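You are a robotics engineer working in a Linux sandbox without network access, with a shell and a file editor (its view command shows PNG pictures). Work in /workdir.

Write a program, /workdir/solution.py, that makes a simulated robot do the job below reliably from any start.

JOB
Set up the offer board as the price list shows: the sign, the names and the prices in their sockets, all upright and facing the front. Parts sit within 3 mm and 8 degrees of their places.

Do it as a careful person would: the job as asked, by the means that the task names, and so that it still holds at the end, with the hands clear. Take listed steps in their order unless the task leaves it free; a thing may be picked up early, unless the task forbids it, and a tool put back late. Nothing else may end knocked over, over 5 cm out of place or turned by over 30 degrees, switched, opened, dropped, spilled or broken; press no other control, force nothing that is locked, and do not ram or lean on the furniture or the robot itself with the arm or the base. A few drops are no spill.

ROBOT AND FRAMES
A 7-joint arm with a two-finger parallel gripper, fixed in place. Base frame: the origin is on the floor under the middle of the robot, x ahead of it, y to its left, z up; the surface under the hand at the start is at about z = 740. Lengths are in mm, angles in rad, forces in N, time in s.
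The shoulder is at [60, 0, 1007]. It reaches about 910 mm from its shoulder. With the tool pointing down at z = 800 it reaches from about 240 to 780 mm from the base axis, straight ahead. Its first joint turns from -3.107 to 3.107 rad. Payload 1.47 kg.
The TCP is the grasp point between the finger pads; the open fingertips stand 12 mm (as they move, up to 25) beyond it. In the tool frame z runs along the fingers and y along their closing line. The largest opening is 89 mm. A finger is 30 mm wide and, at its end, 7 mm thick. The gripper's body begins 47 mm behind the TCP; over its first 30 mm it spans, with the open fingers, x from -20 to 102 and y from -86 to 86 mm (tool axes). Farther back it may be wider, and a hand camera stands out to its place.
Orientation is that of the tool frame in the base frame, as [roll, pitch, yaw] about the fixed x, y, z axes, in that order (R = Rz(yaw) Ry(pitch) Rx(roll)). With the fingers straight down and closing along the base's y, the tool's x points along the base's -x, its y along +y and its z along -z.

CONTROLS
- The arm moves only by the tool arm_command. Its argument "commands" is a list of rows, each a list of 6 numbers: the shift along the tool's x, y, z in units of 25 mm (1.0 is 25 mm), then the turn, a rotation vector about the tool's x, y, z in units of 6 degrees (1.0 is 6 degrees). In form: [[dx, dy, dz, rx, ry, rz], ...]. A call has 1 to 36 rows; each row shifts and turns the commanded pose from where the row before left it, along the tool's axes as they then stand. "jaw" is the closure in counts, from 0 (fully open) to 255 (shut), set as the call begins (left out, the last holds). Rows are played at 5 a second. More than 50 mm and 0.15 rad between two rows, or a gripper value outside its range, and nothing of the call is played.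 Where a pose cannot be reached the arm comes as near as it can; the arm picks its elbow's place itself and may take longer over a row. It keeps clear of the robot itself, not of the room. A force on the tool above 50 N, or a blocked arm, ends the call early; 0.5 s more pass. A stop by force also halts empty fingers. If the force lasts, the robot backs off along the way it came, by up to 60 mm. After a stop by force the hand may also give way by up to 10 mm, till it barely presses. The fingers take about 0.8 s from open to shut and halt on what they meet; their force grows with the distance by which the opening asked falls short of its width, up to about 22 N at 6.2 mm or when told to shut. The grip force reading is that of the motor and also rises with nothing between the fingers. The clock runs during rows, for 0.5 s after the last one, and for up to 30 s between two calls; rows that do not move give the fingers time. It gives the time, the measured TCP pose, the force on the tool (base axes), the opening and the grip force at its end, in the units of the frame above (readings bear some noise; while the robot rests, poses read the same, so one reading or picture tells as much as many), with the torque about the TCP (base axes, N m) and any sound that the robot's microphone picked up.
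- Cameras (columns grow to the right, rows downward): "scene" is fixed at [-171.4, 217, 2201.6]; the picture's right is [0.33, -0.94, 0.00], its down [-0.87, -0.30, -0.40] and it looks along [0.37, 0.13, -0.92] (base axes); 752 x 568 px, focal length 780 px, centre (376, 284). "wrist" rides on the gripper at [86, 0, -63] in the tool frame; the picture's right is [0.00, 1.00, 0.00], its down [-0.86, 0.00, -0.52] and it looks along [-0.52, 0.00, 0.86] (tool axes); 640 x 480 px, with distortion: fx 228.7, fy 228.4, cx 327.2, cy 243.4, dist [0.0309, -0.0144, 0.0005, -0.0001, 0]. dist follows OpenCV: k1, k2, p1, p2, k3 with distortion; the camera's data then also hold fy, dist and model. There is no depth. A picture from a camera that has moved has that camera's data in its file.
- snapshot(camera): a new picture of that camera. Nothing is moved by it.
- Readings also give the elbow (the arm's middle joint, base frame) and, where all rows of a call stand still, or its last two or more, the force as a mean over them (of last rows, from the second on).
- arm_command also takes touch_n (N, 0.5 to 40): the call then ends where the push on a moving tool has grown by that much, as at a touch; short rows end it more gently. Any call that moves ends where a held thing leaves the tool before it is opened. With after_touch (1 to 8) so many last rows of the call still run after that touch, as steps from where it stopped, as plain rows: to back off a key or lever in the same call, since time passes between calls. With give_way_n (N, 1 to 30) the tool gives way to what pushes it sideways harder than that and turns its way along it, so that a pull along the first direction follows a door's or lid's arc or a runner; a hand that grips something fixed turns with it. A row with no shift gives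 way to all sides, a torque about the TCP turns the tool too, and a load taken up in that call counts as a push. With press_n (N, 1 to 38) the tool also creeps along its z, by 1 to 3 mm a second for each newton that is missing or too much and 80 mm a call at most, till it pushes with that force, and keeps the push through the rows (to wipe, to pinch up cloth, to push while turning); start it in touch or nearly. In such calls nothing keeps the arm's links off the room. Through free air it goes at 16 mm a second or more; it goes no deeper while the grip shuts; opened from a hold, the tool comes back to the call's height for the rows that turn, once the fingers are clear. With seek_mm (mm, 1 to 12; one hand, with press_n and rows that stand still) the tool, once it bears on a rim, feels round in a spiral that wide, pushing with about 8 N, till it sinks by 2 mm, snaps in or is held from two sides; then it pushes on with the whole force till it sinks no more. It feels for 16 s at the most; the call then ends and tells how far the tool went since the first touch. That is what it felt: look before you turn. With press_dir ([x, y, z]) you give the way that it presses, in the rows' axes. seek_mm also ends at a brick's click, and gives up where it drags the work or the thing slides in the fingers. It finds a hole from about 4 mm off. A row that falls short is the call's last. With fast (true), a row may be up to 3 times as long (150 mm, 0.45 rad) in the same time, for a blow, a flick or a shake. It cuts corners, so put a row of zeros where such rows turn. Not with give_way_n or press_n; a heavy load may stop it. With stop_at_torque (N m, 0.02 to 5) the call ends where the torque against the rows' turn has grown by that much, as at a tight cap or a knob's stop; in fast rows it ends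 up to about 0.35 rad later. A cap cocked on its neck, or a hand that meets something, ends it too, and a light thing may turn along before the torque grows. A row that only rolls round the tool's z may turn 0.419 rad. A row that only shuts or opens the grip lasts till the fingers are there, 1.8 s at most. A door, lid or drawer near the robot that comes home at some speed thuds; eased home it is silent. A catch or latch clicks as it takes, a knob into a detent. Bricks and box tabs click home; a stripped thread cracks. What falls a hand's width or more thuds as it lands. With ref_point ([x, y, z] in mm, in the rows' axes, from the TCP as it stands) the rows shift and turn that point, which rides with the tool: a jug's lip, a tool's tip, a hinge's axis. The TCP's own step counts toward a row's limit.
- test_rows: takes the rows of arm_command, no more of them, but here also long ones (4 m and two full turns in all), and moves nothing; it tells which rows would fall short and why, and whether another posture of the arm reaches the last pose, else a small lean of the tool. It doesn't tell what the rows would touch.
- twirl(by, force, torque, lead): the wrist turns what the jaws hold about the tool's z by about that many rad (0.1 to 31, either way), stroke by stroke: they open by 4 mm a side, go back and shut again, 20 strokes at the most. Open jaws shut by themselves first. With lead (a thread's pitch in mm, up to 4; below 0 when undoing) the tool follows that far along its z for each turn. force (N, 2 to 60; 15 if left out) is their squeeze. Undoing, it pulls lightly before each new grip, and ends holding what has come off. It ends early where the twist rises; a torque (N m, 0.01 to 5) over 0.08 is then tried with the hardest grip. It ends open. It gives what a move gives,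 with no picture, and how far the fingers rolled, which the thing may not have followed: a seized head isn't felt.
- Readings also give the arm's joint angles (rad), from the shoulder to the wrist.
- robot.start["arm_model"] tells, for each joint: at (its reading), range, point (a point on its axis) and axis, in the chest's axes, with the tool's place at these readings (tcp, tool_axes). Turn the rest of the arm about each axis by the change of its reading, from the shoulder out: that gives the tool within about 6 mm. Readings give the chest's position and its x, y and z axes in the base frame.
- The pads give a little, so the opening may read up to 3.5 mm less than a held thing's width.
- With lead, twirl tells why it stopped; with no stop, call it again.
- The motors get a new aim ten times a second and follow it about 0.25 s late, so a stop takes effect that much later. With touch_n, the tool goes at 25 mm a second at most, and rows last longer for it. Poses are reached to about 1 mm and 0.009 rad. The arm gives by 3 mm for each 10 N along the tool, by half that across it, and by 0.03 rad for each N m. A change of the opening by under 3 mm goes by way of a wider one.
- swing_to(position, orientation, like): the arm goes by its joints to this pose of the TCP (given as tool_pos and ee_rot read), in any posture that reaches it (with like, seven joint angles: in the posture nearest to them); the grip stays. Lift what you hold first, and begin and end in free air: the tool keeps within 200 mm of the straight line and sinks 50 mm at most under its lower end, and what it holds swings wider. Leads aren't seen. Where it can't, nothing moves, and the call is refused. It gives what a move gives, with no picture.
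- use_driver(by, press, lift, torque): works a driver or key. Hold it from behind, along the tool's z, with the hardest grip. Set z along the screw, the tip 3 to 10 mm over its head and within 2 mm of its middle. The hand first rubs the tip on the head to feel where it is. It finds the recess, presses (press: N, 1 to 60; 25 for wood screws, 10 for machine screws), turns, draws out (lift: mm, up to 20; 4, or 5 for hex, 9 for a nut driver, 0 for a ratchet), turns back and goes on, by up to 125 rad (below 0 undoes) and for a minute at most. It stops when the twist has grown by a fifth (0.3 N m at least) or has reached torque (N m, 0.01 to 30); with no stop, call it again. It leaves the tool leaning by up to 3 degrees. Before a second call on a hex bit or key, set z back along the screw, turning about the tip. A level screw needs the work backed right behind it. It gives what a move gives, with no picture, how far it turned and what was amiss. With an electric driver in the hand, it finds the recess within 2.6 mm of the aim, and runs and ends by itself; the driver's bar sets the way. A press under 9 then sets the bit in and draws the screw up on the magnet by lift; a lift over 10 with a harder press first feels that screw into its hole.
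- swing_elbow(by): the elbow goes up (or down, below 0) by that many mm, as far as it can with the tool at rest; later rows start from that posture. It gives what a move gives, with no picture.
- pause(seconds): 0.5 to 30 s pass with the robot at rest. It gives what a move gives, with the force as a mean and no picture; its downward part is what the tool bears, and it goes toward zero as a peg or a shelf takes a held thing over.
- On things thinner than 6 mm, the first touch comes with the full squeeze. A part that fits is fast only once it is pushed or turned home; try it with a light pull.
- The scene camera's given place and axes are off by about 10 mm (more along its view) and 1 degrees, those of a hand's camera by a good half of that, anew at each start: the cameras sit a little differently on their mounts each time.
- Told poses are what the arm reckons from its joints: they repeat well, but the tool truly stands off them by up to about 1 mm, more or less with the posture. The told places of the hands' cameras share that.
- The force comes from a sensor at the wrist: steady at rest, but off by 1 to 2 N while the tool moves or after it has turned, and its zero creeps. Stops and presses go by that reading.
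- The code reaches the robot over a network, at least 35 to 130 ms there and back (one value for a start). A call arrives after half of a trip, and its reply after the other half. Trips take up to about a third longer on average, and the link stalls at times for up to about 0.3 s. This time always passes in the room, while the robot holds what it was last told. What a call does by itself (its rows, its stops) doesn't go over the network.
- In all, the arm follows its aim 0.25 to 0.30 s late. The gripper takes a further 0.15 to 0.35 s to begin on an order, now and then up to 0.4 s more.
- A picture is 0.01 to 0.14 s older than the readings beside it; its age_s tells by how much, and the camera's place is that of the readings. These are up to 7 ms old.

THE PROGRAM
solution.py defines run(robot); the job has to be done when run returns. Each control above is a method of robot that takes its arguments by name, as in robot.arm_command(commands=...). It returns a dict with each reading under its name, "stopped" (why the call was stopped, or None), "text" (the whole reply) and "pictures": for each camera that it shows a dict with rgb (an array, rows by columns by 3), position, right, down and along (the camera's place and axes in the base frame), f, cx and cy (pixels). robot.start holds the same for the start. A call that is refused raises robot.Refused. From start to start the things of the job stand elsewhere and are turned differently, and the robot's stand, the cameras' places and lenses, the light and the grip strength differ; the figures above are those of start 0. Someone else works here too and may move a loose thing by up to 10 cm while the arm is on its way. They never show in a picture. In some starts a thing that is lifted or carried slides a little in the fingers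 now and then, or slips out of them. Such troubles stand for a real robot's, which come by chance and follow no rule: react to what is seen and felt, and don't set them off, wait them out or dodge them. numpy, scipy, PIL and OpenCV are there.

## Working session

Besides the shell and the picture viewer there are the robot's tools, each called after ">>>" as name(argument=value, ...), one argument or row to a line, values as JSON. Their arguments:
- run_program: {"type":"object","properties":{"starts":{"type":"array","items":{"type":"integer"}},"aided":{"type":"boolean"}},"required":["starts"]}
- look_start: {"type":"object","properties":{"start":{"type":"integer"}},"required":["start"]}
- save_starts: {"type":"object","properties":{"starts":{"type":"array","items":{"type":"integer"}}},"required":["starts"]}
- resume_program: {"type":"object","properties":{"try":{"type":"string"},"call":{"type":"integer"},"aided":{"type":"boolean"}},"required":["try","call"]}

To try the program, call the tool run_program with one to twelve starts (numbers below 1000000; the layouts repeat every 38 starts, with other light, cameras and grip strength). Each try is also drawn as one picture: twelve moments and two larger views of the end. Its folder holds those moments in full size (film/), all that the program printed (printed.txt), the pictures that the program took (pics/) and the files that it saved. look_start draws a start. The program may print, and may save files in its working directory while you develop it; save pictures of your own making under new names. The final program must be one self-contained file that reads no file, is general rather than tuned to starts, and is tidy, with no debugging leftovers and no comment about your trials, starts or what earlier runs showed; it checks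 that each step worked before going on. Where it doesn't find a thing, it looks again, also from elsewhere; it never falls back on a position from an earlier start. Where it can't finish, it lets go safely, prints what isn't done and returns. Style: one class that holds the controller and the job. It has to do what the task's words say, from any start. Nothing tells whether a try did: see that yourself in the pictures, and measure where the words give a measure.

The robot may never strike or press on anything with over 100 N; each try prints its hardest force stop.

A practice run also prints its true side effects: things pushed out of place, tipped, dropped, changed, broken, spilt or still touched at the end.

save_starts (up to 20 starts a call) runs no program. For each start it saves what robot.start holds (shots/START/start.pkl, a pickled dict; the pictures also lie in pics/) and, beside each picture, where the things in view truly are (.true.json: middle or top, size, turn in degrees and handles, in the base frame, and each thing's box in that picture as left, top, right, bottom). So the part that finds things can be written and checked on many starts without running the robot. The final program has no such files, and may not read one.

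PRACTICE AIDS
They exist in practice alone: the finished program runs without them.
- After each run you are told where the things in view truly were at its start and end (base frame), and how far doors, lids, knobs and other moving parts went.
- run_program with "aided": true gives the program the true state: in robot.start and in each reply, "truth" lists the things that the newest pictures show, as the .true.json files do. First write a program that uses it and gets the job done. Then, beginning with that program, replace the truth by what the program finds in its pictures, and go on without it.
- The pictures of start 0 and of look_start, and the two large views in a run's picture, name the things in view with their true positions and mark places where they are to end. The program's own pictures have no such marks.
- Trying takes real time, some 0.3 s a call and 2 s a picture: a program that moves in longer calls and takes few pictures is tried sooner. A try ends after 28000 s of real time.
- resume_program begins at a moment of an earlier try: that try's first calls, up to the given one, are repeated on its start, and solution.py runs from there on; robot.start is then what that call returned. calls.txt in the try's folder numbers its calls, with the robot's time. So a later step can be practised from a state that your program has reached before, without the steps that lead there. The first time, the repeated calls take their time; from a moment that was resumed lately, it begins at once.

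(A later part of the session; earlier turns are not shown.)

View /workdir/tmp/a.png

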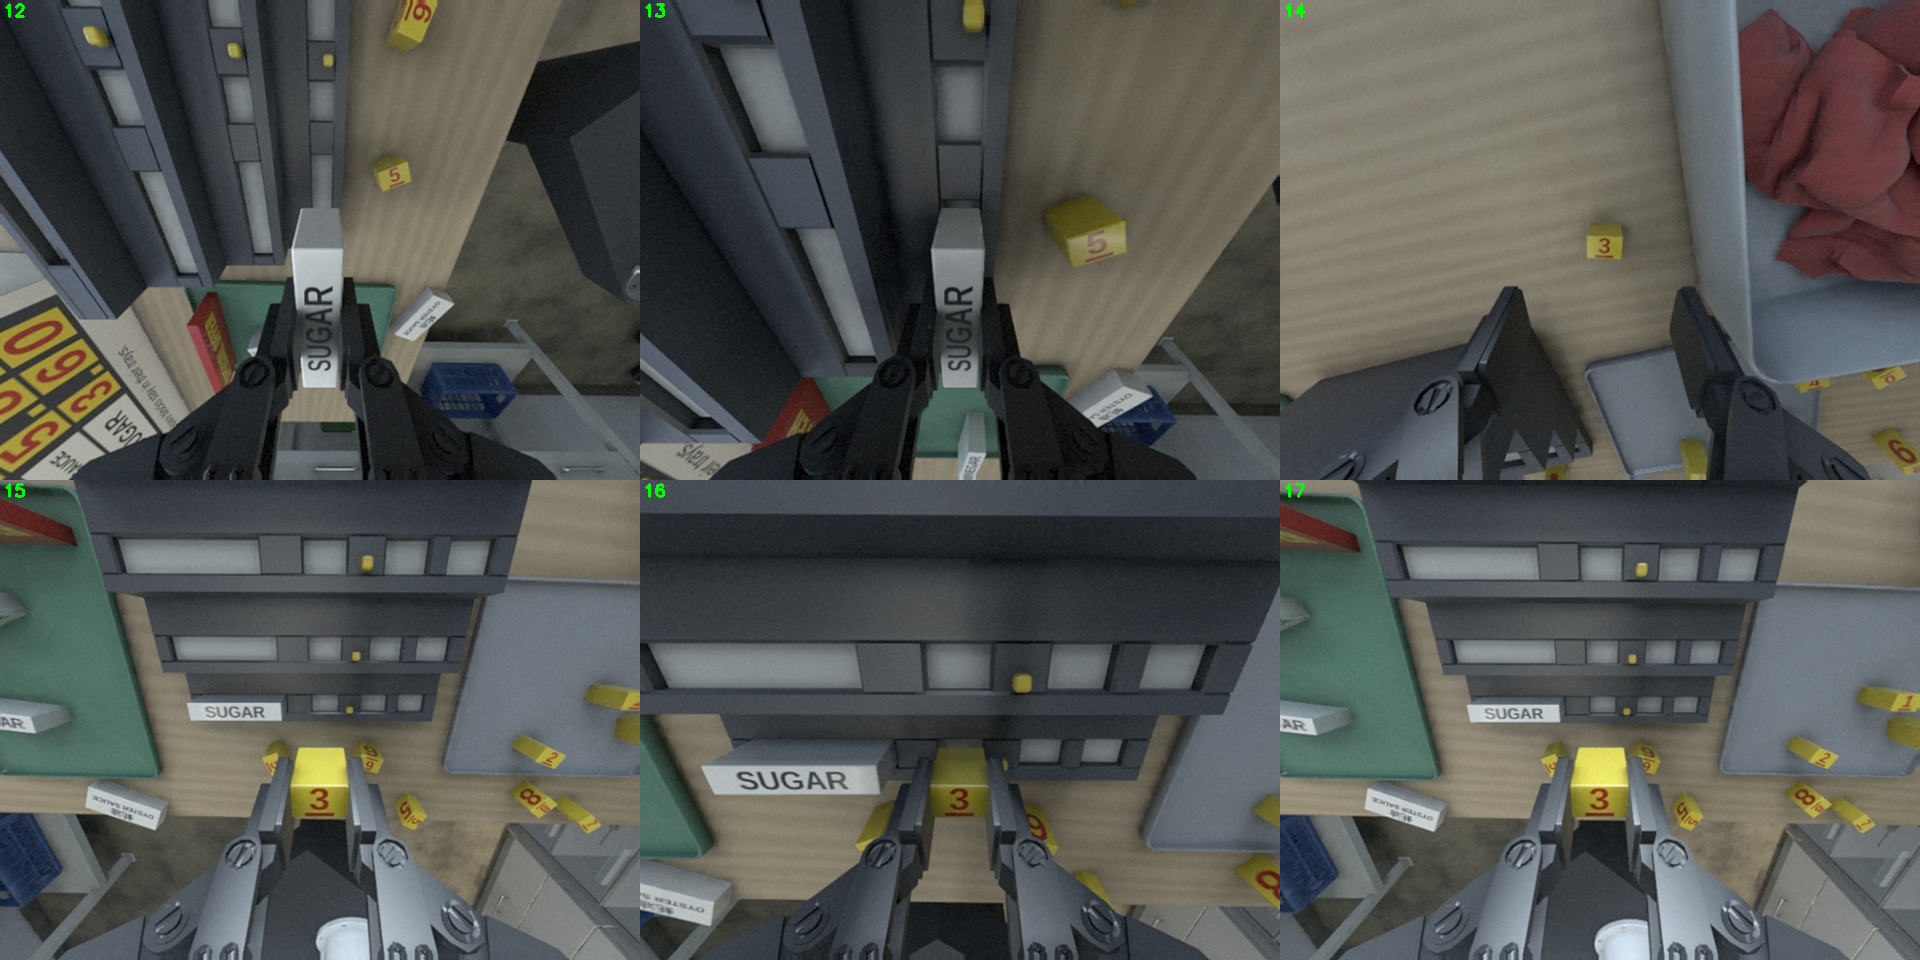

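```bash
cd /workdir && wc -l src/* && cat src/00_head.py src/10_geo.py src/20_img.py
```

```text
   53 src/00_head.py
   28 src/02_glyphs.py
  141 src/10_geo.py
  185 src/20_img.py
   66 src/22_board.py
  131 src/24_parts.py
   84 src/26_furn.py
   39 src/30_grips.py
  785 src/40_job.py
 1512 total
"""Sets up the offer board as the price list shows.

The hand camera is calibrated on the board, reads the list and finds the parts. Each part is then
stood upright if need be, carried to its socket, lined up by sight and set in by touch.
Lengths are in mm. A pose is a 4 x 4 matrix; a thing's own frame has its front towards -y.
"""
import base64
import functools
import itertools
from types import SimpleNamespace as Record

import cv2
import numpy as np
from scipy.optimize import least_squares
from scipy.spatial.transform import Rotation

TABLE_Z = 740.0
SHOULDER = np.array([60.0, 0, 1007])
CAMERA = np.array([86.0, 0, -63])
OPEN = 88.8
TRAY_FLOOR, TRAY_RIM = 4.0, 12.0
HALF = {"digit": np.array([13.0, 9, 18]), "name": np.array([44.0, 9, 18]), "sign": np.array([80.0, 7, 28])}
NAMES = ("SOY SAUCE", "OYSTER SAUCE", "SUGAR", "VINEGAR")
LABELS = {"digit": tuple("0123456789"), "name": NAMES, "sign": ("SPECIAL OFFER",)}

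# The board: its steps as (front, back, height), and its sockets as (kind, x, y, rim height, depth),
# row by row from the lowest step, the sign's last.
BOARD_HALF_WIDTH = 130.0
STEPS = ((-101, -43, 15.7), (-43, 15, 47.8), (15, 73, 79.9), (73, 101, 116.0))
SOCKETS = tuple((kind, x, front + 20, top, 7.0) for front, _, top in STEPS[:3]
                for kind, x in (("name", -74), ("digit", 12), ("digit", 64), ("digit", 104))
                ) + (("sign", 0, 87, 116.0, 10.0),)
PEGS = tuple((38, front + 13, top + 3.5) for front, _, top in STEPS[:3])
PLAY, CHAMFER = 0.6, 1.8

# The price list leans back on its stand. Its fields as (x, y, half width, half height), from the middle of its foot.
SHEET_LEAN, SHEET_HALF_WIDTH, SHEET_HEIGHT = 30.0, 210.0, 300.0
FIELDS = tuple((x, y, half, 26.0) for y in (76.6, 132.8, 188.6)
               for x, half in ((-95.3, 83.0), (26.4, 22.5), (98.4, 22.5), (153.4, 22.5)))
TRAYS = {"grey": (125.0, 105.0), "green": (100.0, 140.0)}
BASKET = (148.0, 215.0, 85.0)

X, Y, Z = np.eye(3)
RESTS = (np.eye(3), np.array([X, -Z, Y]), np.array([Z, Y, -X]))
FLIPS = tuple(np.diag(signs) for signs in ((1.0, 1, 1, 1), (1.0, -1, -1, 1), (-1.0, 1, -1, 1), (-1.0, -1, 1, 1)))

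# Where the lettering stands on a face or a field of the list: its greatest width and height and how far above
# the middle, then the same and the strength of a bar (the underline, or the Chinese name).
LAYOUTS = {("digit", "top"): (20, 11.8, 1.9, (13, 2, -6.7, 1.0)), ("digit", "front"): (22, 23.5, 4, None),
           ("name", "top"): (75.1, 11.45, 0, None), ("name", "front"): (74.8, 9.75, -3.45, (27, 12.5, 9.4, 0.6)),
           ("sign", "front"): (138.5, 25.5, 6, None),
           ("digit", "list"): (40, 40.5, 0, None), ("name", "list"): (143.5, 24, 0, None)}
CORNERS = np.array(list(itertools.product((-1.0, 1.0), repeat=3)))


# ---------------------------------------------------------------- geometry

def turn(axis, degrees):
    return Rotation.from_rotvec(np.multiply.outer(np.radians(degrees), axis)).as_matrix()


def pose(position=(0, 0, 0), axes=np.eye(3)):
    position = np.asarray(position, float)
    result = np.zeros(np.broadcast_shapes(position.shape[:-1], axes.shape[:-2]) + (4, 4))
    result[..., :3, :3], result[..., :3, 3], result[..., 3, 3] = axes, position, 1
    return result


def level_pose(x, y, z, yaw):
    return pose((x, y, z), turn(Z, yaw))


def tool_axes(yaw, tilt):
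    """Fingers down and the camera's side towards yaw; tilt raises that side."""
    return turn(Z, yaw) @ np.diag([1.0, -1, -1]) @ turn(Y, tilt)


def apply(frame, points):
    return np.asarray(points, float) @ frame[:3, :3].T + frame[:3, 3]


def shifted(frame, shift):
    return pose(frame[..., :3, 3] + shift, frame[..., :3, :3])


def nudged(frame, step):
    """The frame after a shift and a turn (a rotation vector), both in its own axes."""
    return frame @ pose(step[:3], Rotation.from_rotvec(step[3:6]).as_matrix())


def step_between(start, end):
    relative = np.linalg.inv(start) @ end
    return np.r_[relative[:3, 3], Rotation.from_matrix(relative[:3, :3]).as_rotvec()]


def apart(first, second):
    """Distance in mm and angle in degrees between two poses."""
    step = step_between(first, second)
    return np.linalg.norm(step[:3]), np.degrees(np.linalg.norm(step[3:]))


def heading(vector):
    return np.degrees(np.arctan2(vector[..., 1], vector[..., 0]))


def wrapped(degrees):
    return (degrees + 180) % 360 - 180


def polar(radius, azimuth, z):
    return np.array([SHOULDER[0] + radius * np.cos(np.radians(azimuth)), SHOULDER[1] + radius * np.sin(np.radians(azimuth)), z])


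def levelled(frame):
    """The frame turned the least way that stands one of its axes upright."""
    axis = abs(frame[2, :3]).argmax()
    up = frame[:3, axis] * np.sign(frame[2, axis])
    return pose(frame[:3, 3], turn(unit(np.cross(up, Z)), np.degrees(np.arccos(min(up[2], 1)))) @ frame[:3, :3])


def unit(vectors):
    return vectors / (np.linalg.norm(vectors, axis=-1, keepdims=True) + 1e-9)


def ramp(values, low, high):
    return np.clip((values - low) / (high - low), 0, 1)


def grid(*axes):
    return np.stack(np.meshgrid(*axes, indexing="ij"), -1).reshape(-1, len(axes)).astype(float)


def box(frame, low, high):
    """A box as (pose of its middle, half sizes), from two corners in the given frame."""
    low, high = np.array(low, float), np.array(high, float)
    return frame @ pose((low + high) / 2), abs(high - low) / 2


def box_distance(points, frame, half):
    outside = abs((points - frame[:3, 3]) @ frame[:3, :3]) - half
    return np.linalg.norm(np.maximum(outside, 0), axis=-1) + np.minimum(outside.max(-1), 0)


def box_gaps(frames, halves, others, other_halves):
    """The gap between each box and each of the others, as seen along their faces' normals; below 0 they overlap."""
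    axes = np.swapaxes(frames[..., None, :3, :3], -1, -2) @ others[:, :3, :3]
    way = others[:, :3, 3] - frames[..., None, :3, 3]
    own = abs(way[..., None, :] @ frames[..., None, :3, :3])[..., 0, :] - (abs(axes) @ other_halves[..., None])[..., 0]
    theirs = abs(way[..., None, :] @ others[:, :3, :3])[..., 0, :] - (halves[:, None, None] @ abs(axes))[..., 0, :]
    return np.maximum((own - halves[:, None]).max(-1), (theirs - other_halves).max(-1))


def clearance(tools, carried, obstacles):
    """For each pose of the tool, the least gap between the boxes that it carries and the obstacles."""
    middle = tools[:, :3, 3].mean(0)
    reach = np.linalg.norm(tools[:, :3, 3] - middle, axis=1).max() + 230
    near = [(frame, half) for frame, half in obstacles if box_distance(middle, frame, half) < reach]
    if not near:
        return np.full(len(tools), 50.0)
    frames, halves = map(np.array, zip(*carried))
    return box_gaps(tools[:, None] @ frames, halves, *map(np.array, zip(*near))).min((1, 2))


def screened(points, eye, boxes, margin=0.0):
    """Which points the boxes hide from the eye."""
    hidden = np.zeros(len(points), bool)
    for frame, half in boxes:
        start = (points - frame[:3, 3]) @ frame[:3, :3]
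        way = (eye - points) @ frame[:3, :3] + 1e-9
        first, second = (-half - margin - start) / way, (half + margin - start) / way
        enter, leave = np.minimum(first, second).max(1), np.maximum(first, second).min(1)
        hidden |= (enter < leave) & (leave > 0) & (enter < 1)
    return hidden


def board_boxes(board):
    return [box(board, (-BOARD_HALF_WIDTH, front, 0), (BOARD_HALF_WIDTH, back, top)) for front, back, top in STEPS]


def fingertip(opening):
    """How far the fingertips stand beyond the TCP: the fingers swing on links 55 mm long."""
    return np.sqrt(55.0 ** 2 - (opening / 2 - 9) ** 2) - 30


def hand_boxes(opening, tool=np.eye(4)):
    """The fingers (first six), then their links, the gripper's body and the camera."""
    tip, inner = fingertip(opening), opening / 2
    finger = (((-15, 0, -13), (15, 7, 0)), ((-15, 0, -38), (15, 13, -13)), ((-15, 0, -52), (15, 19, -38)),
              ((-12, 0, -62), (12, 34, -50)), ((-7, 0, -92), (7, 51 - opening / 9, -60)))
    boxes = [box(tool, (low[0], side * (inner + low[1]), tip + low[2]), (high[0], side * (inner + high[1]), tip + high[2]))
             for low, high in finger for side in (-1, 1)]
    body = (((-26, -51, -90), (28, 51, -47)), ((-38, -49, -150), (38, 49, -90)), ((-40, -55, -185), (40, 40, -150)),
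            ((-56, -18, -126), (-26, 18, -80)), ((38, -6, -130), (85, 6, -85)), ((70, -16, -108), (112, 16, -64)))
    return boxes + [box(tool, low, high) for low, high in body]


# ---------------------------------------------------------------- pictures

def make_view(picture, tool, opening):
    """An undistorted picture with its camera and the hand's pose."""
    lens = np.array([[picture["f"], 0, picture["cx"]], [0, picture.get("fy", picture["f"]), picture["cy"]], [0, 0, 1]])
    size = picture["rgb"].shape[1::-1]
    columns, rows = cv2.initUndistortRectifyMap(lens, np.array(picture["dist"], float), None, lens, size, cv2.CV_32F)
    rgb = cv2.remap(picture["rgb"], columns, rows, cv2.INTER_CUBIC, borderMode=cv2.BORDER_REPLICATE)
    framed = (columns > 2) & (columns < size[0] - 3) & (rows > 2) & (rows < size[1] - 3)
    axes = Rotation.from_matrix(np.array([picture["right"], picture["down"], picture["along"]]).T).as_matrix()
    told = pose(picture["position"], axes)
    return Record(rgb=rgb, lens=lens, framed=framed, valid=framed, told=told, pose=told, tool=tool, opening=opening)


def tints(rgb):
    """Brightness, redness and blueness, as logarithms."""
    logs = np.log(rgb.astype(np.float32) + 4)
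    return np.stack([logs[..., 1], logs[..., 0] - logs[..., 1], logs[..., 2] - logs[..., 1]], -1)


def wood_tint(view, known=None):
    """The tint of the table's wood: of the brighter brown pixels, or of those that are like the known tint."""
    pixels = tints(cv2.blur(view.rgb, (3, 3))[::4, ::4]).reshape(-1, 3)
    light, red, blue = pixels.T
    if known is None:
        brown = pixels[(abs(red - 0.08) < 0.16) & (abs(blue + 0.22) < 0.18) & (red - blue > 0.08) & (light > 3.8)]
        return np.median(brown[brown[:, 0] >= np.median(brown[:, 0])], 0)
    alike = light[(np.hypot(red - known[1], blue - known[2]) < 0.06) & (abs(light - known[0]) < 0.5)]
    return np.r_[np.percentile(alike, 65), known[1:]] if len(alike) > 800 else known


def colours(view, wood):
    """How far each pixel belongs to each of the colours of the job, from 0 to 1."""
    light, red, blue = np.moveaxis(tints(cv2.GaussianBlur(view.rgb, (0, 0), 0.7)) - np.float32(wood), 2, 0)
    lit = ramp(light + np.maximum(red, 0), -1.1, -0.8)
    grey = ramp(blue - red, 0.08, 0.18) * ramp(red, -0.36, -0.28) * ramp(blue, 0.5, 0.4) * ramp(light, -0.65, -0.45)
    maps = Record(light=light, grey=grey, white=grey * ramp(light, 0.15, 0.4),
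                  yellow=ramp(-blue, 0.12, 0.4) * ramp(red, 0.5, 0.3) * lit,
                  red=ramp(red, 0.2, 0.45) * lit,
                  green=ramp(-red, 0.26, 0.36) * ramp(blue, 0.3, 0.18) * lit,
                  blue=ramp(blue, 0.4, 0.55),
                  wood=ramp(np.hypot(red, blue), 0.16, 0.09) * ramp(light, -0.65, -0.45))
    maps.glare = ramp(light + red, 0.35, 0.55) * ramp(blue - red, 0.1, 0.02)
    maps.digit = maps.sign = np.minimum(maps.yellow + maps.red + maps.glare, 1)
    maps.name, maps.bright = 0.4 * grey + 0.6 * maps.white, light + red
    return maps


def project(view, points):
    local = (points - view.pose[:3, 3]) @ view.pose[:3, :3]
    return local[..., :2] / np.maximum(local[..., 2:], 1e-3) * np.diag(view.lens)[:2] + view.lens[:2, 2]


def on_level(view, pixels, z):
    """Where the rays through the pixels meet the height z."""
    rays = np.c_[(np.reshape(pixels, (-1, 2)) - view.lens[:2, 2]) / np.diag(view.lens)[:2], np.ones(np.size(pixels) // 2)]
    rays = rays @ view.pose[:3, :3].T
    return view.pose[:3, 3] + rays * ((z - view.pose[2, 3]) / np.minimum(rays[:, 2], -1e-3))[:, None]


def sample(image, pixels, method=cv2.INTER_LINEAR):
    """The image's values at a list or a table of pixels; 0 outside it."""
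    if not pixels.size:
        return np.zeros(pixels.shape[:-1] + image.shape[2:], np.float32)
    table = np.clip(pixels, -1e4, 1e4).astype(np.float32).reshape(len(pixels), -1, 2)
    values = cv2.remap(np.asarray(image, np.float32), table, None, method)
    return values.reshape(pixels.shape[:-1] + image.shape[2:])


def in_sight(view, points):
    return sample(view.valid, project(view, points)) > 0.99


def cover(view, boxes, margin=0.0):
    """The mask of the pixels that the boxes fill."""
    mask = np.zeros(view.rgb.shape[:2], np.uint8)
    for frame, half in boxes:
        corners = apply(frame, CORNERS * (half + margin))
        depth = (corners - view.pose[:3, 3]) @ view.pose[:3, 2]
        if (depth > 5).all():
            cv2.fillConvexPoly(mask, cv2.convexHull(np.clip(project(view, corners), -2e4, 2e4).round().astype(np.int32)), 1)
    return mask > 0


def sweep(layers, groups, score, middle, reach, spacing, yaws):
    """Slides and turns groups of points over maps of the table and returns the best (score, x, y, yaw).

    layers(points) gives the maps' values at a table of points. Each group is a list of points in the
    thing's frame; score gets, for each group, the mean of the values under its points.
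    """
    pad = int(max(np.hypot(g[:, 0], g[:, 1]).max() for g in groups) / spacing) + 2
    count = 2 * int(reach / spacing) + 1
    steps = (np.arange(count + 2 * pad) - pad - count // 2) * spacing
    plane = np.stack(np.meshgrid(middle[0] + steps, middle[1] + steps, [middle[2]], indexing="ij"), -1)[:, :, 0]
    maps = {z: layers(plane + z * Z) for z in {z for g in groups for z in g[:, 2]}}
    best = (-np.inf, 0, 0, 0)
    for yaw in yaws:
        means = []
        for group in groups:
            cells = np.round(group @ turn(Z, yaw).T[:, :2] / spacing).astype(int) + pad
            total = np.zeros_like(maps[group[0, 2]][:count, :count])
            for (i, j), z in zip(cells, group[:, 2]):
                total += maps[z][i:i + count, j:j + count]
            means.append(total / len(group))
        scores = score(*means)
        i, j = np.unravel_index(scores.argmax(), scores.shape)
        best = max(best, (scores[i, j], *plane[i + pad, j + pad, :2], yaw))
    return best


def outline(half_x, half_y, z, spacing):
    """Points round a level rectangle."""
    return np.array(
        [(x, side * half_y, z) for side in (-1, 1) for x in np.arange(-half_x + spacing / 2, half_x, spacing)] +
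        [(side * half_x, y, z) for side in (-1, 1) for y in np.arange(-half_y + spacing / 2, half_y, spacing)], float)


def match_edges(view, image, edges, reach):
    """Looks across a model's edges for the picture's edges, up to reach pixels away.

    edges holds points, their edge's direction, the way outward and the sign of the change of brightness
    that way (0 for either). Gives for each point the offset in pixels, the contrast, and how the offset
    changes as the point moves.
    """
    pixels = project(view, edges.points)
    along = unit(project(view, edges.points + 0.1 * edges.along) - pixels)
    across = along[:, ::-1] * (-1, 1)
    across *= np.sign(np.sum(across * (project(view, edges.points + 0.1 * edges.outward) - pixels), 1))[:, None]
    offsets = np.arange(-reach - 1, reach + 1.01, 0.25)
    line = pixels[:, None] + offsets[:, None] * across[:, None]
    profile = sum(sample(image, line + side * along[:, None], cv2.INTER_CUBIC) for side in (-1, 0, 1)) / 3
    change = profile[:, 6:] - profile[:, :-6]
    offsets = offsets[3:-3]
    strength = np.sqrt((change ** 2).mean(2)) * (change.mean(2) * edges.sign[:, None] >= 0)
    peaks = (strength[:, 1:-1] >= strength[:, :-2]) & (strength[:, 1:-1] > strength[:, 2:])
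    ranking = strength[:, 1:-1] * peaks * (1 - 0.6 * (offsets[1:-1] / reach) ** 2)
    rows, index = np.arange(len(pixels)), ranking.argmax(1) + 1
    before, peak, after = (strength[rows, index + k] for k in (-1, 0, 1))
    offset = offsets[index] + 0.125 * np.clip((before - after) / (before - 2 * peak + after - 1e-9), -1, 1)
    contrast = peak / (profile[rows, index + 3].mean(1) + 0.03) * (ranking.max(1) > 0)
    slope = np.stack([np.sum((project(view, edges.points + 0.1 * axis) - pixels) * across, 1) for axis in (X, Y, Z)], 1) * 10
    return offset, contrast, slope


def edge_weights(offset, contrast, reach):
    return ramp(contrast, 0.06, 0.25) / (1 + (offset / max(0.5, reach / 2.5)) ** 2)


def edge_support(offset, contrast):
    return ramp(contrast, 0.05, 0.14) * ramp(abs(offset), 1.2, 0.6)


def twist_slopes(slope, points, frame):
    """From slopes by a point's shift to slopes by a step of the frame that carries the points."""
    return np.c_[slope @ frame[:3, :3], np.cross(points - frame[:3, 3], slope) @ frame[:3, :3]]


def placed_edges(frame, points, along, outward, sign, keep):
    axes = frame[:3, :3].T
    return Record(points=apply(frame, points[keep]), along=along[keep] @ axes, outward=outward[keep] @ axes, sign=sign[keep])


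def shade(view, channels=(0, 1, 2)):
    """The picture on a scale on which blurred edges keep their place."""
    return (view.rgb[..., list(channels)].astype(np.float32) / 255) ** 1.5


def fit_pose(start, views, images, edges_of, spread, reaches):
    """Fits a thing's pose to the edges in the views. spread tells how far it may be from start, along and
    about its own axes. Gives the pose, the mean support of its edges and their number."""
    frame, stiffness = start, np.diag((0.5 / np.asarray(spread, float)) ** 2)
    for reach in reaches:
        normal, gradient, supports = stiffness.copy(), stiffness @ step_between(frame, start), []
        for view, image in zip(views, images):
            edges = edges_of(view, frame)
            offset, contrast, slope = match_edges(view, image, edges, reach)
            rows, weights = twist_slopes(slope, edges.points, frame), edge_weights(offset, contrast, reach)
            normal += rows.T @ (rows * weights[:, None])
            gradient += rows.T @ (offset * weights)
            supports.append(edge_support(offset, contrast))
        frame = nudged(frame, np.linalg.solve(normal, gradient))
    supports = np.concatenate(supports)
    return frame, supports.sum() / max(len(supports), 1), len(supports)
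```

```bash
cd /workdir && cat src/22_board.py src/24_parts.py src/26_furn.py src/30_grips.py
```

```text
# ---------------------------------------------------------------- how the things look

def board_edge_table():
    """Rows of (point, direction, way outward, role, socket or -1, height of its step)."""
    rows = []
    for index, (kind, x, y, top, depth) in enumerate(SOCKETS):
        half = HALF[kind] + PLAY
        for axis, side in itertools.product((0, 1), (-1, 1)):
            outward, along = side * np.eye(3)[axis], np.eye(3)[1 - axis]
            for place in np.linspace(-1, 1, int(half[1 - axis] / 5) + 2) * (half[1 - axis] - 4):
                for role, z in ((0, top - depth), (1, top - CHAMFER)):
                    rows.append([*((x, y, z) + outward * half[axis] + along * place), *along, *outward, role, index, top])
    for front, back, top in STEPS:
        for side, y in itertools.product((-1, 1), np.arange(front + 6, back - 4, 6)):
            rows.append([side * BOARD_HALF_WIDTH, y, top, *Y, *(side * X), 2, -1, top])
            rows.append([side * BOARD_HALF_WIDTH, y, 0, *Y, *(side * X), 3, -1, 0])
    for side, (_, _, top), x in [(-1, STEPS[0], x) for x in range(-120, 121, 10)] + [(1, STEPS[3], x) for x in range(-120, 121, 10)]:
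        rows.append([x, side * STEPS[3][1], top, *X, *(side * Y), 2, -1, top])
        rows.append([x, side * STEPS[3][1], 0, *X, *(side * Y), 3, -1, 0])
    return np.array(rows)


BOARD_EDGES = board_edge_table()


def board_edges(view, board, hiders):
    """The edges of the pale socket floors, as the socket walls cut them off, and the board's outline."""
    points, along, outward = BOARD_EDGES[:, :3], BOARD_EDGES[:, 3:6], BOARD_EDGES[:, 6:9]
    role, socket, top = BOARD_EDGES[:, 9], BOARD_EDGES[:, 10].astype(int), BOARD_EDGES[:, 11]
    eye = view.pose[:3, 3]
    way = apply(np.linalg.inv(board), eye) - points
    keep = np.where((role == 0) | (role == 2), -1, 1) * np.sum(way * outward, 1) > 2
    middles = np.array([(x, y, rim - depth) for _, x, y, rim, depth in SOCKETS])[socket]
    halves = np.array([HALF[s[0]][:2] + PLAY for s in SOCKETS])[socket]
    other = points + way * ((np.where(role == 0, top, middles[:, 2]) - points[:, 2]) / way[:, 2])[:, None]
    keep &= (role > 1) | (abs(other - middles)[:, :2] < halves).all(1)
    above = apply(board, points + way * ((top + 4 - points[:, 2]) / way[:, 2])[:, None])
    keep &= (role == 3) | ~screened(above, eye, board_boxes(board), 2)
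    world = apply(board, points)
    keep &= in_sight(view, world) & ~screened(world, eye, hiders, 3)
    return placed_edges(board, points, along, outward, np.where(role < 2, -1, 1), keep)


def board_pattern(filled):
    """Points that are pale, dark and just off the board, with the given sockets filled."""
    pale, dark = [], []
    for index, (kind, x, y, top, depth) in enumerate(SOCKETS):
        z = top - depth + 2 * HALF[kind][2] if index in filled else top - 4
        pale += [(x + dx, y, z) for dx in np.linspace(-1, 1, int(HALF[kind][0] / 9) + 1) * (HALF[kind][0] - 9)]
    for front, _, top in STEPS[:3]:
        dark += [(x, front + 20, top) for x in (-125, -22, -8, 30, 46, 84, 124)]
        dark += [(x, front + dy, top) for x in range(-120, 121, 40) for dy in (3, 38)]
    dark += [(x, 87, STEPS[3][2]) for x in (-120, -105, -90, 90, 105, 120)]
    off = [(side * (BOARD_HALF_WIDTH + 8), (front + back) / 2, top) for front, back, top in STEPS for side in (-1, 1)]
    off += [(x, side * 109, STEPS[3 if side > 0 else 0][2]) for x in range(-120, 121, 40) for side in (-1, 1)]
    return [np.array(group, float) for group in (pale, dark, off)]


def board_score(pale, dark, off):
    """Each holds the share in sight and the sums of brightness and of its square."""
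    means = [g[..., 1] / (g[..., 0] + 1e-3) for g in (pale, dark, off)]
    spread = sum(g[..., 2] / (g[..., 0] + 1e-3) - m ** 2 for g, m in zip((pale, dark), means))
    contrast = np.minimum(means[0] - means[1], 0.8) + 0.5 * np.minimum(means[2] - means[1], 0.6)
    return contrast / np.sqrt(abs(spread) + 0.05) * ramp(np.minimum(pale[..., 0], dark[..., 0]), 0.3, 0.9)


def part_edge_table(half):
    """Rows of (point, direction, normals of the two faces that meet there)."""
    rows = []
    for axis, first, second in itertools.product(range(3), (-1, 1), (-1, 1)):
        along, normals = np.eye(3)[axis], np.eye(3)[[axis - 1, axis - 2]] * [[first], [second]]
        for place in np.linspace(-1, 1, int(np.sqrt(half[axis]) * 1.4) + 1) * (half[axis] - 2.5):
            rows.append([along * place + normals.sum(0) * half, along, *normals])
    return np.array(rows)


PART_EDGES = {kind: part_edge_table(half) for kind, half in HALF.items()}
PLAIN_CHANNELS = {"digit": (0, 2), "name": (0, 1, 2), "sign": (0, 1, 2)}


def part_edges(view, frame, kind, hiders):
    """A part's edges in sight. The white top of a name is brighter than all round it."""
    points, along, normals = PART_EDGES[kind][:, 0], PART_EDGES[kind][:, 1], PART_EDGES[kind][:, 2:]
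    eye, world = view.pose[:3, 3], apply(frame, points)
    facing = np.einsum("nij,nj->ni", normals, unit((eye - world) @ frame[:3, :3]))
    keep = (facing.max(1) > 0.03) & in_sight(view, world) & ~screened(world + 6 * unit(eye - world), eye, hiders, 1.5)
    rise = normals @ frame[2, :3]
    on_top = (rise.max(1) > 0.9) & (kind == "name")
    outward = np.where(on_top[:, None], normals[np.arange(len(points)), rise.argmin(1)], normals.sum(1))
    return placed_edges(frame, points, along, outward, -1 * on_top, keep)


def outline_scores(view, image, kind, axes, middles):
    """How well a part fits the image at each of some nearby middles: its colour (first channel) should
    end at its outline, and its top should be brighter (second channel) than all round it."""
    points, along, normals = (PART_EDGES[kind][:, k] @ axes.T for k in (0, 1, slice(2, 4)))
    way = view.pose[:3, 3] - middles.mean(0)
    facing = np.einsum("nij,nj->ni", normals, way - points)
    rim, top = facing[:, 0] * facing[:, 1] < 0, normals[..., 2].max(1) > 0.8
    across = unit(np.cross(along, way - points)) * max(2.0, np.linalg.norm(way) / 130)
    outward = np.where(top[:, None], normals.sum(1) * (1, 1, 0), normals.sum(1))
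    across *= np.sign(np.sum(across * outward, 1))[:, None]
    inside, outside = (sample(image, project(view, middles[:, None] + (points + side * across)[rim | top])) for side in (-1, 1))
    rim, top = rim[rim | top], top[rim | top]
    colour = (inside[:, rim, 0].mean(1) + inside[:, top, 0].mean(1)) / 2 - outside[:, rim, 0].mean(1)
    return 0.6 * colour + np.clip(inside - outside, -0.4, 0.4)[:, top, 1].mean(1)


def search_part(view, image, kind, pixels, ground):
    """The likeliest pose for each way of resting, of a part whose middle shows at one of the pixels."""
    found = []
    for rest in RESTS:
        height = ground + abs(rest[2]) @ HALF[kind]
        cells = np.unique(np.round(on_level(view, pixels, height)[:, :2] / 3), axis=0) * 3
        middles = np.c_[cells, np.full(len(cells), height)][::1 + len(cells) // 600]
        step = 120 / (abs(rest[0]) @ HALF[kind]) ** 0.9
        turns = turn(Z, np.arange(0, 180, step)) @ rest
        scores = np.array([outline_scores(view, image, kind, axes, middles) for axes in turns])
        i, j = np.unravel_index(scores.argmax(), scores.shape)
        found.append(pose(middles[j], turns[i]))
    return found


def face_points(face, half_width, half_height, spacing=0.5):
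    """A table of points on a face, laid out as it is read."""
    columns, rows = (np.arange(spacing / 2 - half, half, spacing) for half in (half_width, half_height))
    return apply(face, np.stack(np.meshgrid(columns, -rows, [0.0]), -1)[:, :, 0])


@functools.lru_cache(None)
def artwork(label, layout, half_width, half_height):
    """The print of a face at two cells to the mm."""
    rows, columns, packed = GLYPHS[label]
    bits = np.unpackbits(np.frombuffer(base64.b85decode(packed), np.uint8))[:rows * columns].reshape(rows, columns)
    width, height, rise, bar = layout
    x, y, _ = np.moveaxis(face_points(np.eye(4), half_width, half_height), 2, 0)
    scale = max(columns / width, rows / height)
    art = sample(bits, np.dstack([x * scale + (columns - 1) / 2, (rise - y) * scale + (rows - 1) / 2]))
    if bar:
        art[(abs(x) < bar[0] / 2) & (abs(y - bar[2]) < bar[1] / 2)] = bar[3]
    return art


def ink(view, points, kind):
    """How much print there is at a table of points on one face."""
    red, green, _ = np.moveaxis(sample(view.rgb, project(view, points), cv2.INTER_CUBIC) + 4, 2, 0)
    if kind == "name":
        return 1 - green / np.percentile(green, 85, axis=1)[:, None]
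    return green / red if kind == "sign" else 1 - green / red


def fineness(view, face):
    """Pixels per mm of a face's width and of its height, or below 0 if it is turned away."""
    middle, right, up = project(view, apply(face, [(0, 0, 0), X, Y]))
    right, up = right - middle, up - middle
    return (right[1] * up[0] - right[0] * up[1]) / (np.linalg.norm([up, right], axis=1) + 1e-9)


def read_face(view, face, half_width, half_height, kind, place, hiders=()):
    """For each label of the kind, the evidence that the face bears it rather than nothing."""
    layout, votes = LAYOUTS.get((kind, place)), np.zeros(len(LABELS[kind]))
    fine, corners = fineness(view, face), apply(face, grid((-0.8, 0, 0.8), (-0.8, 0, 0.8), [1]) * (half_width, half_height, 2))
    if layout is None or not in_sight(view, corners).all() or screened(corners, view.pose[:3, 3], hiders).any():
        return votes
    weight = ramp(fine[1] * layout[1], 4, 11) * ramp(fine[0], 0.15, 0.35)
    if weight == 0:
        return votes
    border = 4 if kind != "digit" or place == "list" else 2
    seen = ink(view, face_points(face, half_width, half_height)[border:-border, border:-border], kind)
    seen = cv2.GaussianBlur(np.float32(seen), (0, 0), 0.8)
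    for index, label in enumerate(LABELS[kind]):
        blur = np.hypot(1.5 / fine, 0.8)
        art = cv2.GaussianBlur(artwork(label, layout, half_width, half_height), (0, 0), sigmaX=blur[0], sigmaY=blur[1])
        shared = cv2.matchTemplate(art, seen, cv2.TM_CCOEFF).max() / seen.size
        spread = art[border:-border, border:-border].var()
        gain = np.clip(shared / spread, 0.12, 1.2)
        misfit = max(seen.var() - 2 * gain * shared + gain ** 2 * spread, 0)
        votes[index] = weight * np.log((seen.var() + 4e-4) / (misfit + 4e-4))
    return votes


def read_part(view, frame, kind, hiders):
    """The evidence for each label (columns) and for each way that the part may be flipped (rows)."""
    x, y, z = HALF[kind]
    return np.array([read_face(view, frame @ flip @ pose(z * Z), x, y, kind, "top", hiders) +
                     read_face(view, frame @ flip @ pose(-y * Y, RESTS[1]), x, z, kind, "front", hiders) for flip in FLIPS])


def held_edges(view, frame, kind, fingers):
    """The edges of a part in the fingers."""
    points, along, normals = PART_EDGES[kind][:, 0], PART_EDGES[kind][:, 1], PART_EDGES[kind][:, 2:]
    eye, world = view.pose[:3, 3], apply(frame, points)
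    facing = np.einsum("nij,nj->ni", normals, unit((eye - world) @ frame[:3, :3]))
    keep = (facing.max(1) > 0.03) & in_sight(view, world) & ~screened(world, eye, fingers)
    return placed_edges(frame, points, along, normals.sum(1), np.zeros(len(points)), keep)


def table_layers(views, maps_of, hiders):
    """A function that sums, over the views, whether a point is in sight and the values of some maps there."""
    images = [np.dstack([np.ones(view.valid.shape), *maps_of(view)]).astype(np.float32)
              * (view.valid & ~cover(view, hiders, 4))[..., None] for view in views]
    return lambda points: sum(sample(image, project(view, points)) for view, image in zip(views, images))


def mean_of(group, channel):
    """A map's mean under a group of points, drawn to 0 where few of them are in sight."""
    return group[..., channel] / (group[..., 0] + 0.15)


def find_level(layers, groups, score, middle, reach, yaw_range):
    """A coarse and a fine sweep. Gives the score and the pose."""
    _, x, y, yaw = sweep(layers, groups, score, middle, reach, 10, range(0, yaw_range, 6))
    best, x, y, yaw = sweep(layers, groups, score, (x, y, middle[2]), 20, 2.5, yaw + np.arange(-8, 8.1, 1))
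    return best, level_pose(x, y, middle[2], yaw)


def find_tray(views, colour, middle, hiders):
    half_x, half_y = TRAYS[colour]
    layers = table_layers(views, lambda view: [getattr(view.maps, colour), view.maps.wood], hiders)
    groups = [np.concatenate([outline(half_x + way * gap, half_y + way * gap, 8, 30) for gap in (3, 14)]) for way in (-1, 1)]
    score, frame = find_level(layers, groups, lambda inner, outer: mean_of(inner, 1) - mean_of(outer, 1)
                              + (mean_of(outer, 2) - mean_of(inner, 2)) / 2, middle, 550, 180)
    return Record(pose=frame, half=(half_x, half_y)) if score > 0.55 else None


def find_basket(views, middle, hiders):
    half_x, half_y, height = BASKET
    layers = table_layers(views, lambda view: [np.maximum(view.maps.red, view.maps.blue), view.maps.grey, view.maps.wood], hiders)
    groups = [grid(np.linspace(-100, 100, 5), np.linspace(-160, 160, 7), [height]),
              outline(half_x - 5, half_y - 5, height, 30), outline(half_x + 25, half_y + 25, height, 30)]
    score, frame = find_level(layers, groups, lambda inner, rim, outer: mean_of(inner, 1) + mean_of(rim, 2) - mean_of(rim, 3)
                              + (mean_of(outer, 3) - mean_of(outer, 2)) / 2, middle, 750, 180)
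    if score < 0.7:
        return None
    layers = table_layers(views, lambda view: [np.clip(view.maps.light, -0.5, 0.6) * view.maps.grey + view.maps.grey / 2], hiders)
    groups = [outline(half_x + gap, half_y + gap, height, 15) for gap in (-2, -10, 6)]
    _, x, y, yaw = sweep(layers, groups, lambda rim, inner, outer: 2 * mean_of(rim, 1) - mean_of(inner, 1) - mean_of(outer, 1),
                         frame[:3, 3], 30, 2, heading(frame[:3, 0]) + np.arange(-8, 8.1, 1))
    return level_pose(x, y, middle[2], yaw)


SHEET = pose(3.5 * Z, turn(X, 90 - SHEET_LEAN))


def sheet_edges(view, stand):
    """The edges of the list's pale fields on their dark ground, and the ground's own."""
    rows = []
    for x, y, half_x, half_y, sign in [(x, 132.7, half, 82.1, -1) for x, _, half, _ in FIELDS[:4]] + [(0, 154.2, 190, 108.2, 1)]:
        for point in outline(half_x, half_y, 0, 20):
            outward = np.sign(point) * (abs(point) == (half_x, half_y, 1))
            rows.append([*(point + (x, y, 0)), *np.cross(Z, outward), *outward, sign])
    rows = np.array(rows)
    keep = in_sight(view, apply(stand @ SHEET, rows[:, :3])) & ((rows[:, 7] == 0) | (rows[:, 1] > 60))
    return placed_edges(stand @ SHEET, rows[:, :3], rows[:, 3:6], rows[:, 6:9], rows[:, 9], keep)


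def find_list(views, middle, hiders):
    """The pose of the foot of the price list, or None."""
    layers = table_layers(views, lambda view: [view.maps.digit, view.maps.grey, ramp(view.maps.light, -0.2, -0.5)], hiders)
    rows = [y for _, y, _, _ in FIELDS[::4]]
    groups = [np.r_[grid([x + dx for x, _, _, _ in FIELDS[1:4] for dx in (-10, 10)], rows, [0]), grid(range(-100, 101, 50), [238], [0])],
              np.r_[grid(range(-160, -20, 30), rows, [0]), grid(range(-180, 181, 60), (15, 280), [0])],
              np.r_[grid((-4, 55, 68, 183), rows, [0]), grid((-170, -140, 140, 170), [238], [0])]]
    _, stand = find_level(layers, [apply(SHEET, group) for group in groups], lambda printed, pale, dark: mean_of(printed, 1)
                              + mean_of(pale, 2) + mean_of(dark, 3) - mean_of(dark, 1) - mean_of(pale, 1), middle, 750, 360)
    stand, support, count = fit_pose(stand, views, [shade(view) for view in views], sheet_edges,
                                     (10, 10, 3, 0.01, 0.005, 0.05), (4, 3, 2, 1.5))
    return stand if support > 0.5 and count > 50 else None


def read_list(views, stand):
    """The label of each field of the list, or None where the views leave it in doubt."""
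    labels = []
    for (x, y, half_x, half_y), socket in zip(FIELDS, SOCKETS):
        kind = socket[0]
        votes = sum(read_face(view, stand @ SHEET @ pose((x, y, 0)), half_x, half_y, kind, "list") for view in views)
        second, best = np.sort(votes)[-2:]
        labels.append(LABELS[kind][votes.argmax()] if best > 0.5 and best - second > 0.3 else None)
    return labels


# ---------------------------------------------------------------- ways to hold a part

@functools.lru_cache(None)
def all_grips(kind):
    """Poses of the tool in a part's frame, the width between the pads, and a cost that is low for a firm grip."""
    half, poses, widths, costs = HALF[kind], [], [], []
    for axis in np.flatnonzero(half < 30):
        width, first, second = 2 * half[axis], np.eye(3)[axis - 1], np.eye(3)[axis - 2]
        steps = [np.unique(np.r_[0, [way * (h - inset) for inset in (-5.5, -3.5, 0, 3, 7, 11, 15, 28, 50) if inset < h for way in (-1, 1)]])
                 for h in half[[axis - 1, axis - 2]]]
        middles = grid(*steps) @ [first, second]
        pad = grid(np.linspace(-13, 13, 7), [0], np.linspace(-13, 9, 7))
        for side, angle in itertools.product((-1, 1), range(0, 360, 10)):
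            closing = side * np.eye(3)[axis]
            axes = np.array([np.cross(closing, first), closing, first]).T @ turn(Y, angle)
            overlap = (abs(middles[:, None] + pad @ axes.T) < half).all(2).mean(1)
            tools = pose(middles - (fingertip(width) - 10) * axes[:, 2], axes)
            keep = (overlap > 0.22) & (clearance(tools, hand_boxes(width)[10:], [(np.eye(4), half)]) > 4)
            poses.append(tools[keep])
            widths.append(np.full(keep.sum(), width))
            costs.append(2 * np.maximum(0.65 - overlap[keep], 0) + np.linalg.norm(middles[keep] * (1, 1, 0.3), axis=1) / 30)
    return Record(poses=np.concatenate(poses), widths=np.concatenate(widths), costs=np.concatenate(costs))


def grip_costs(kind, frame, floor):
    """What each grip costs at a part that rests on a floor: infinite if the fingers cannot come at it that way."""
    grips = all_grips(kind)
    tools = frame @ grips.poses
    tilt = np.degrees(np.arctan2(tools[:, 2, 0], -tools[:, 2, 2]))
    room = tools[:, 2, 3] + fingertip(grips.widths) * tools[:, 2, 2] - 15 * abs(tools[:, 2, 0]) - floor
    cost = abs(tilt) / 40 + np.maximum(6 - room, 0) / 6
    return np.where((abs(tools[:, 2, 1]) < 0.6) & (tilt > -62) & (tilt < 72) & (room > 2.5), cost, np.inf)


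def backed(tools, distance):
    """The poses from which the hand comes to the given ones: partly from behind, partly from above."""
    return shifted(tools, distance * unit(Z - tools[..., :3, 2]))
```

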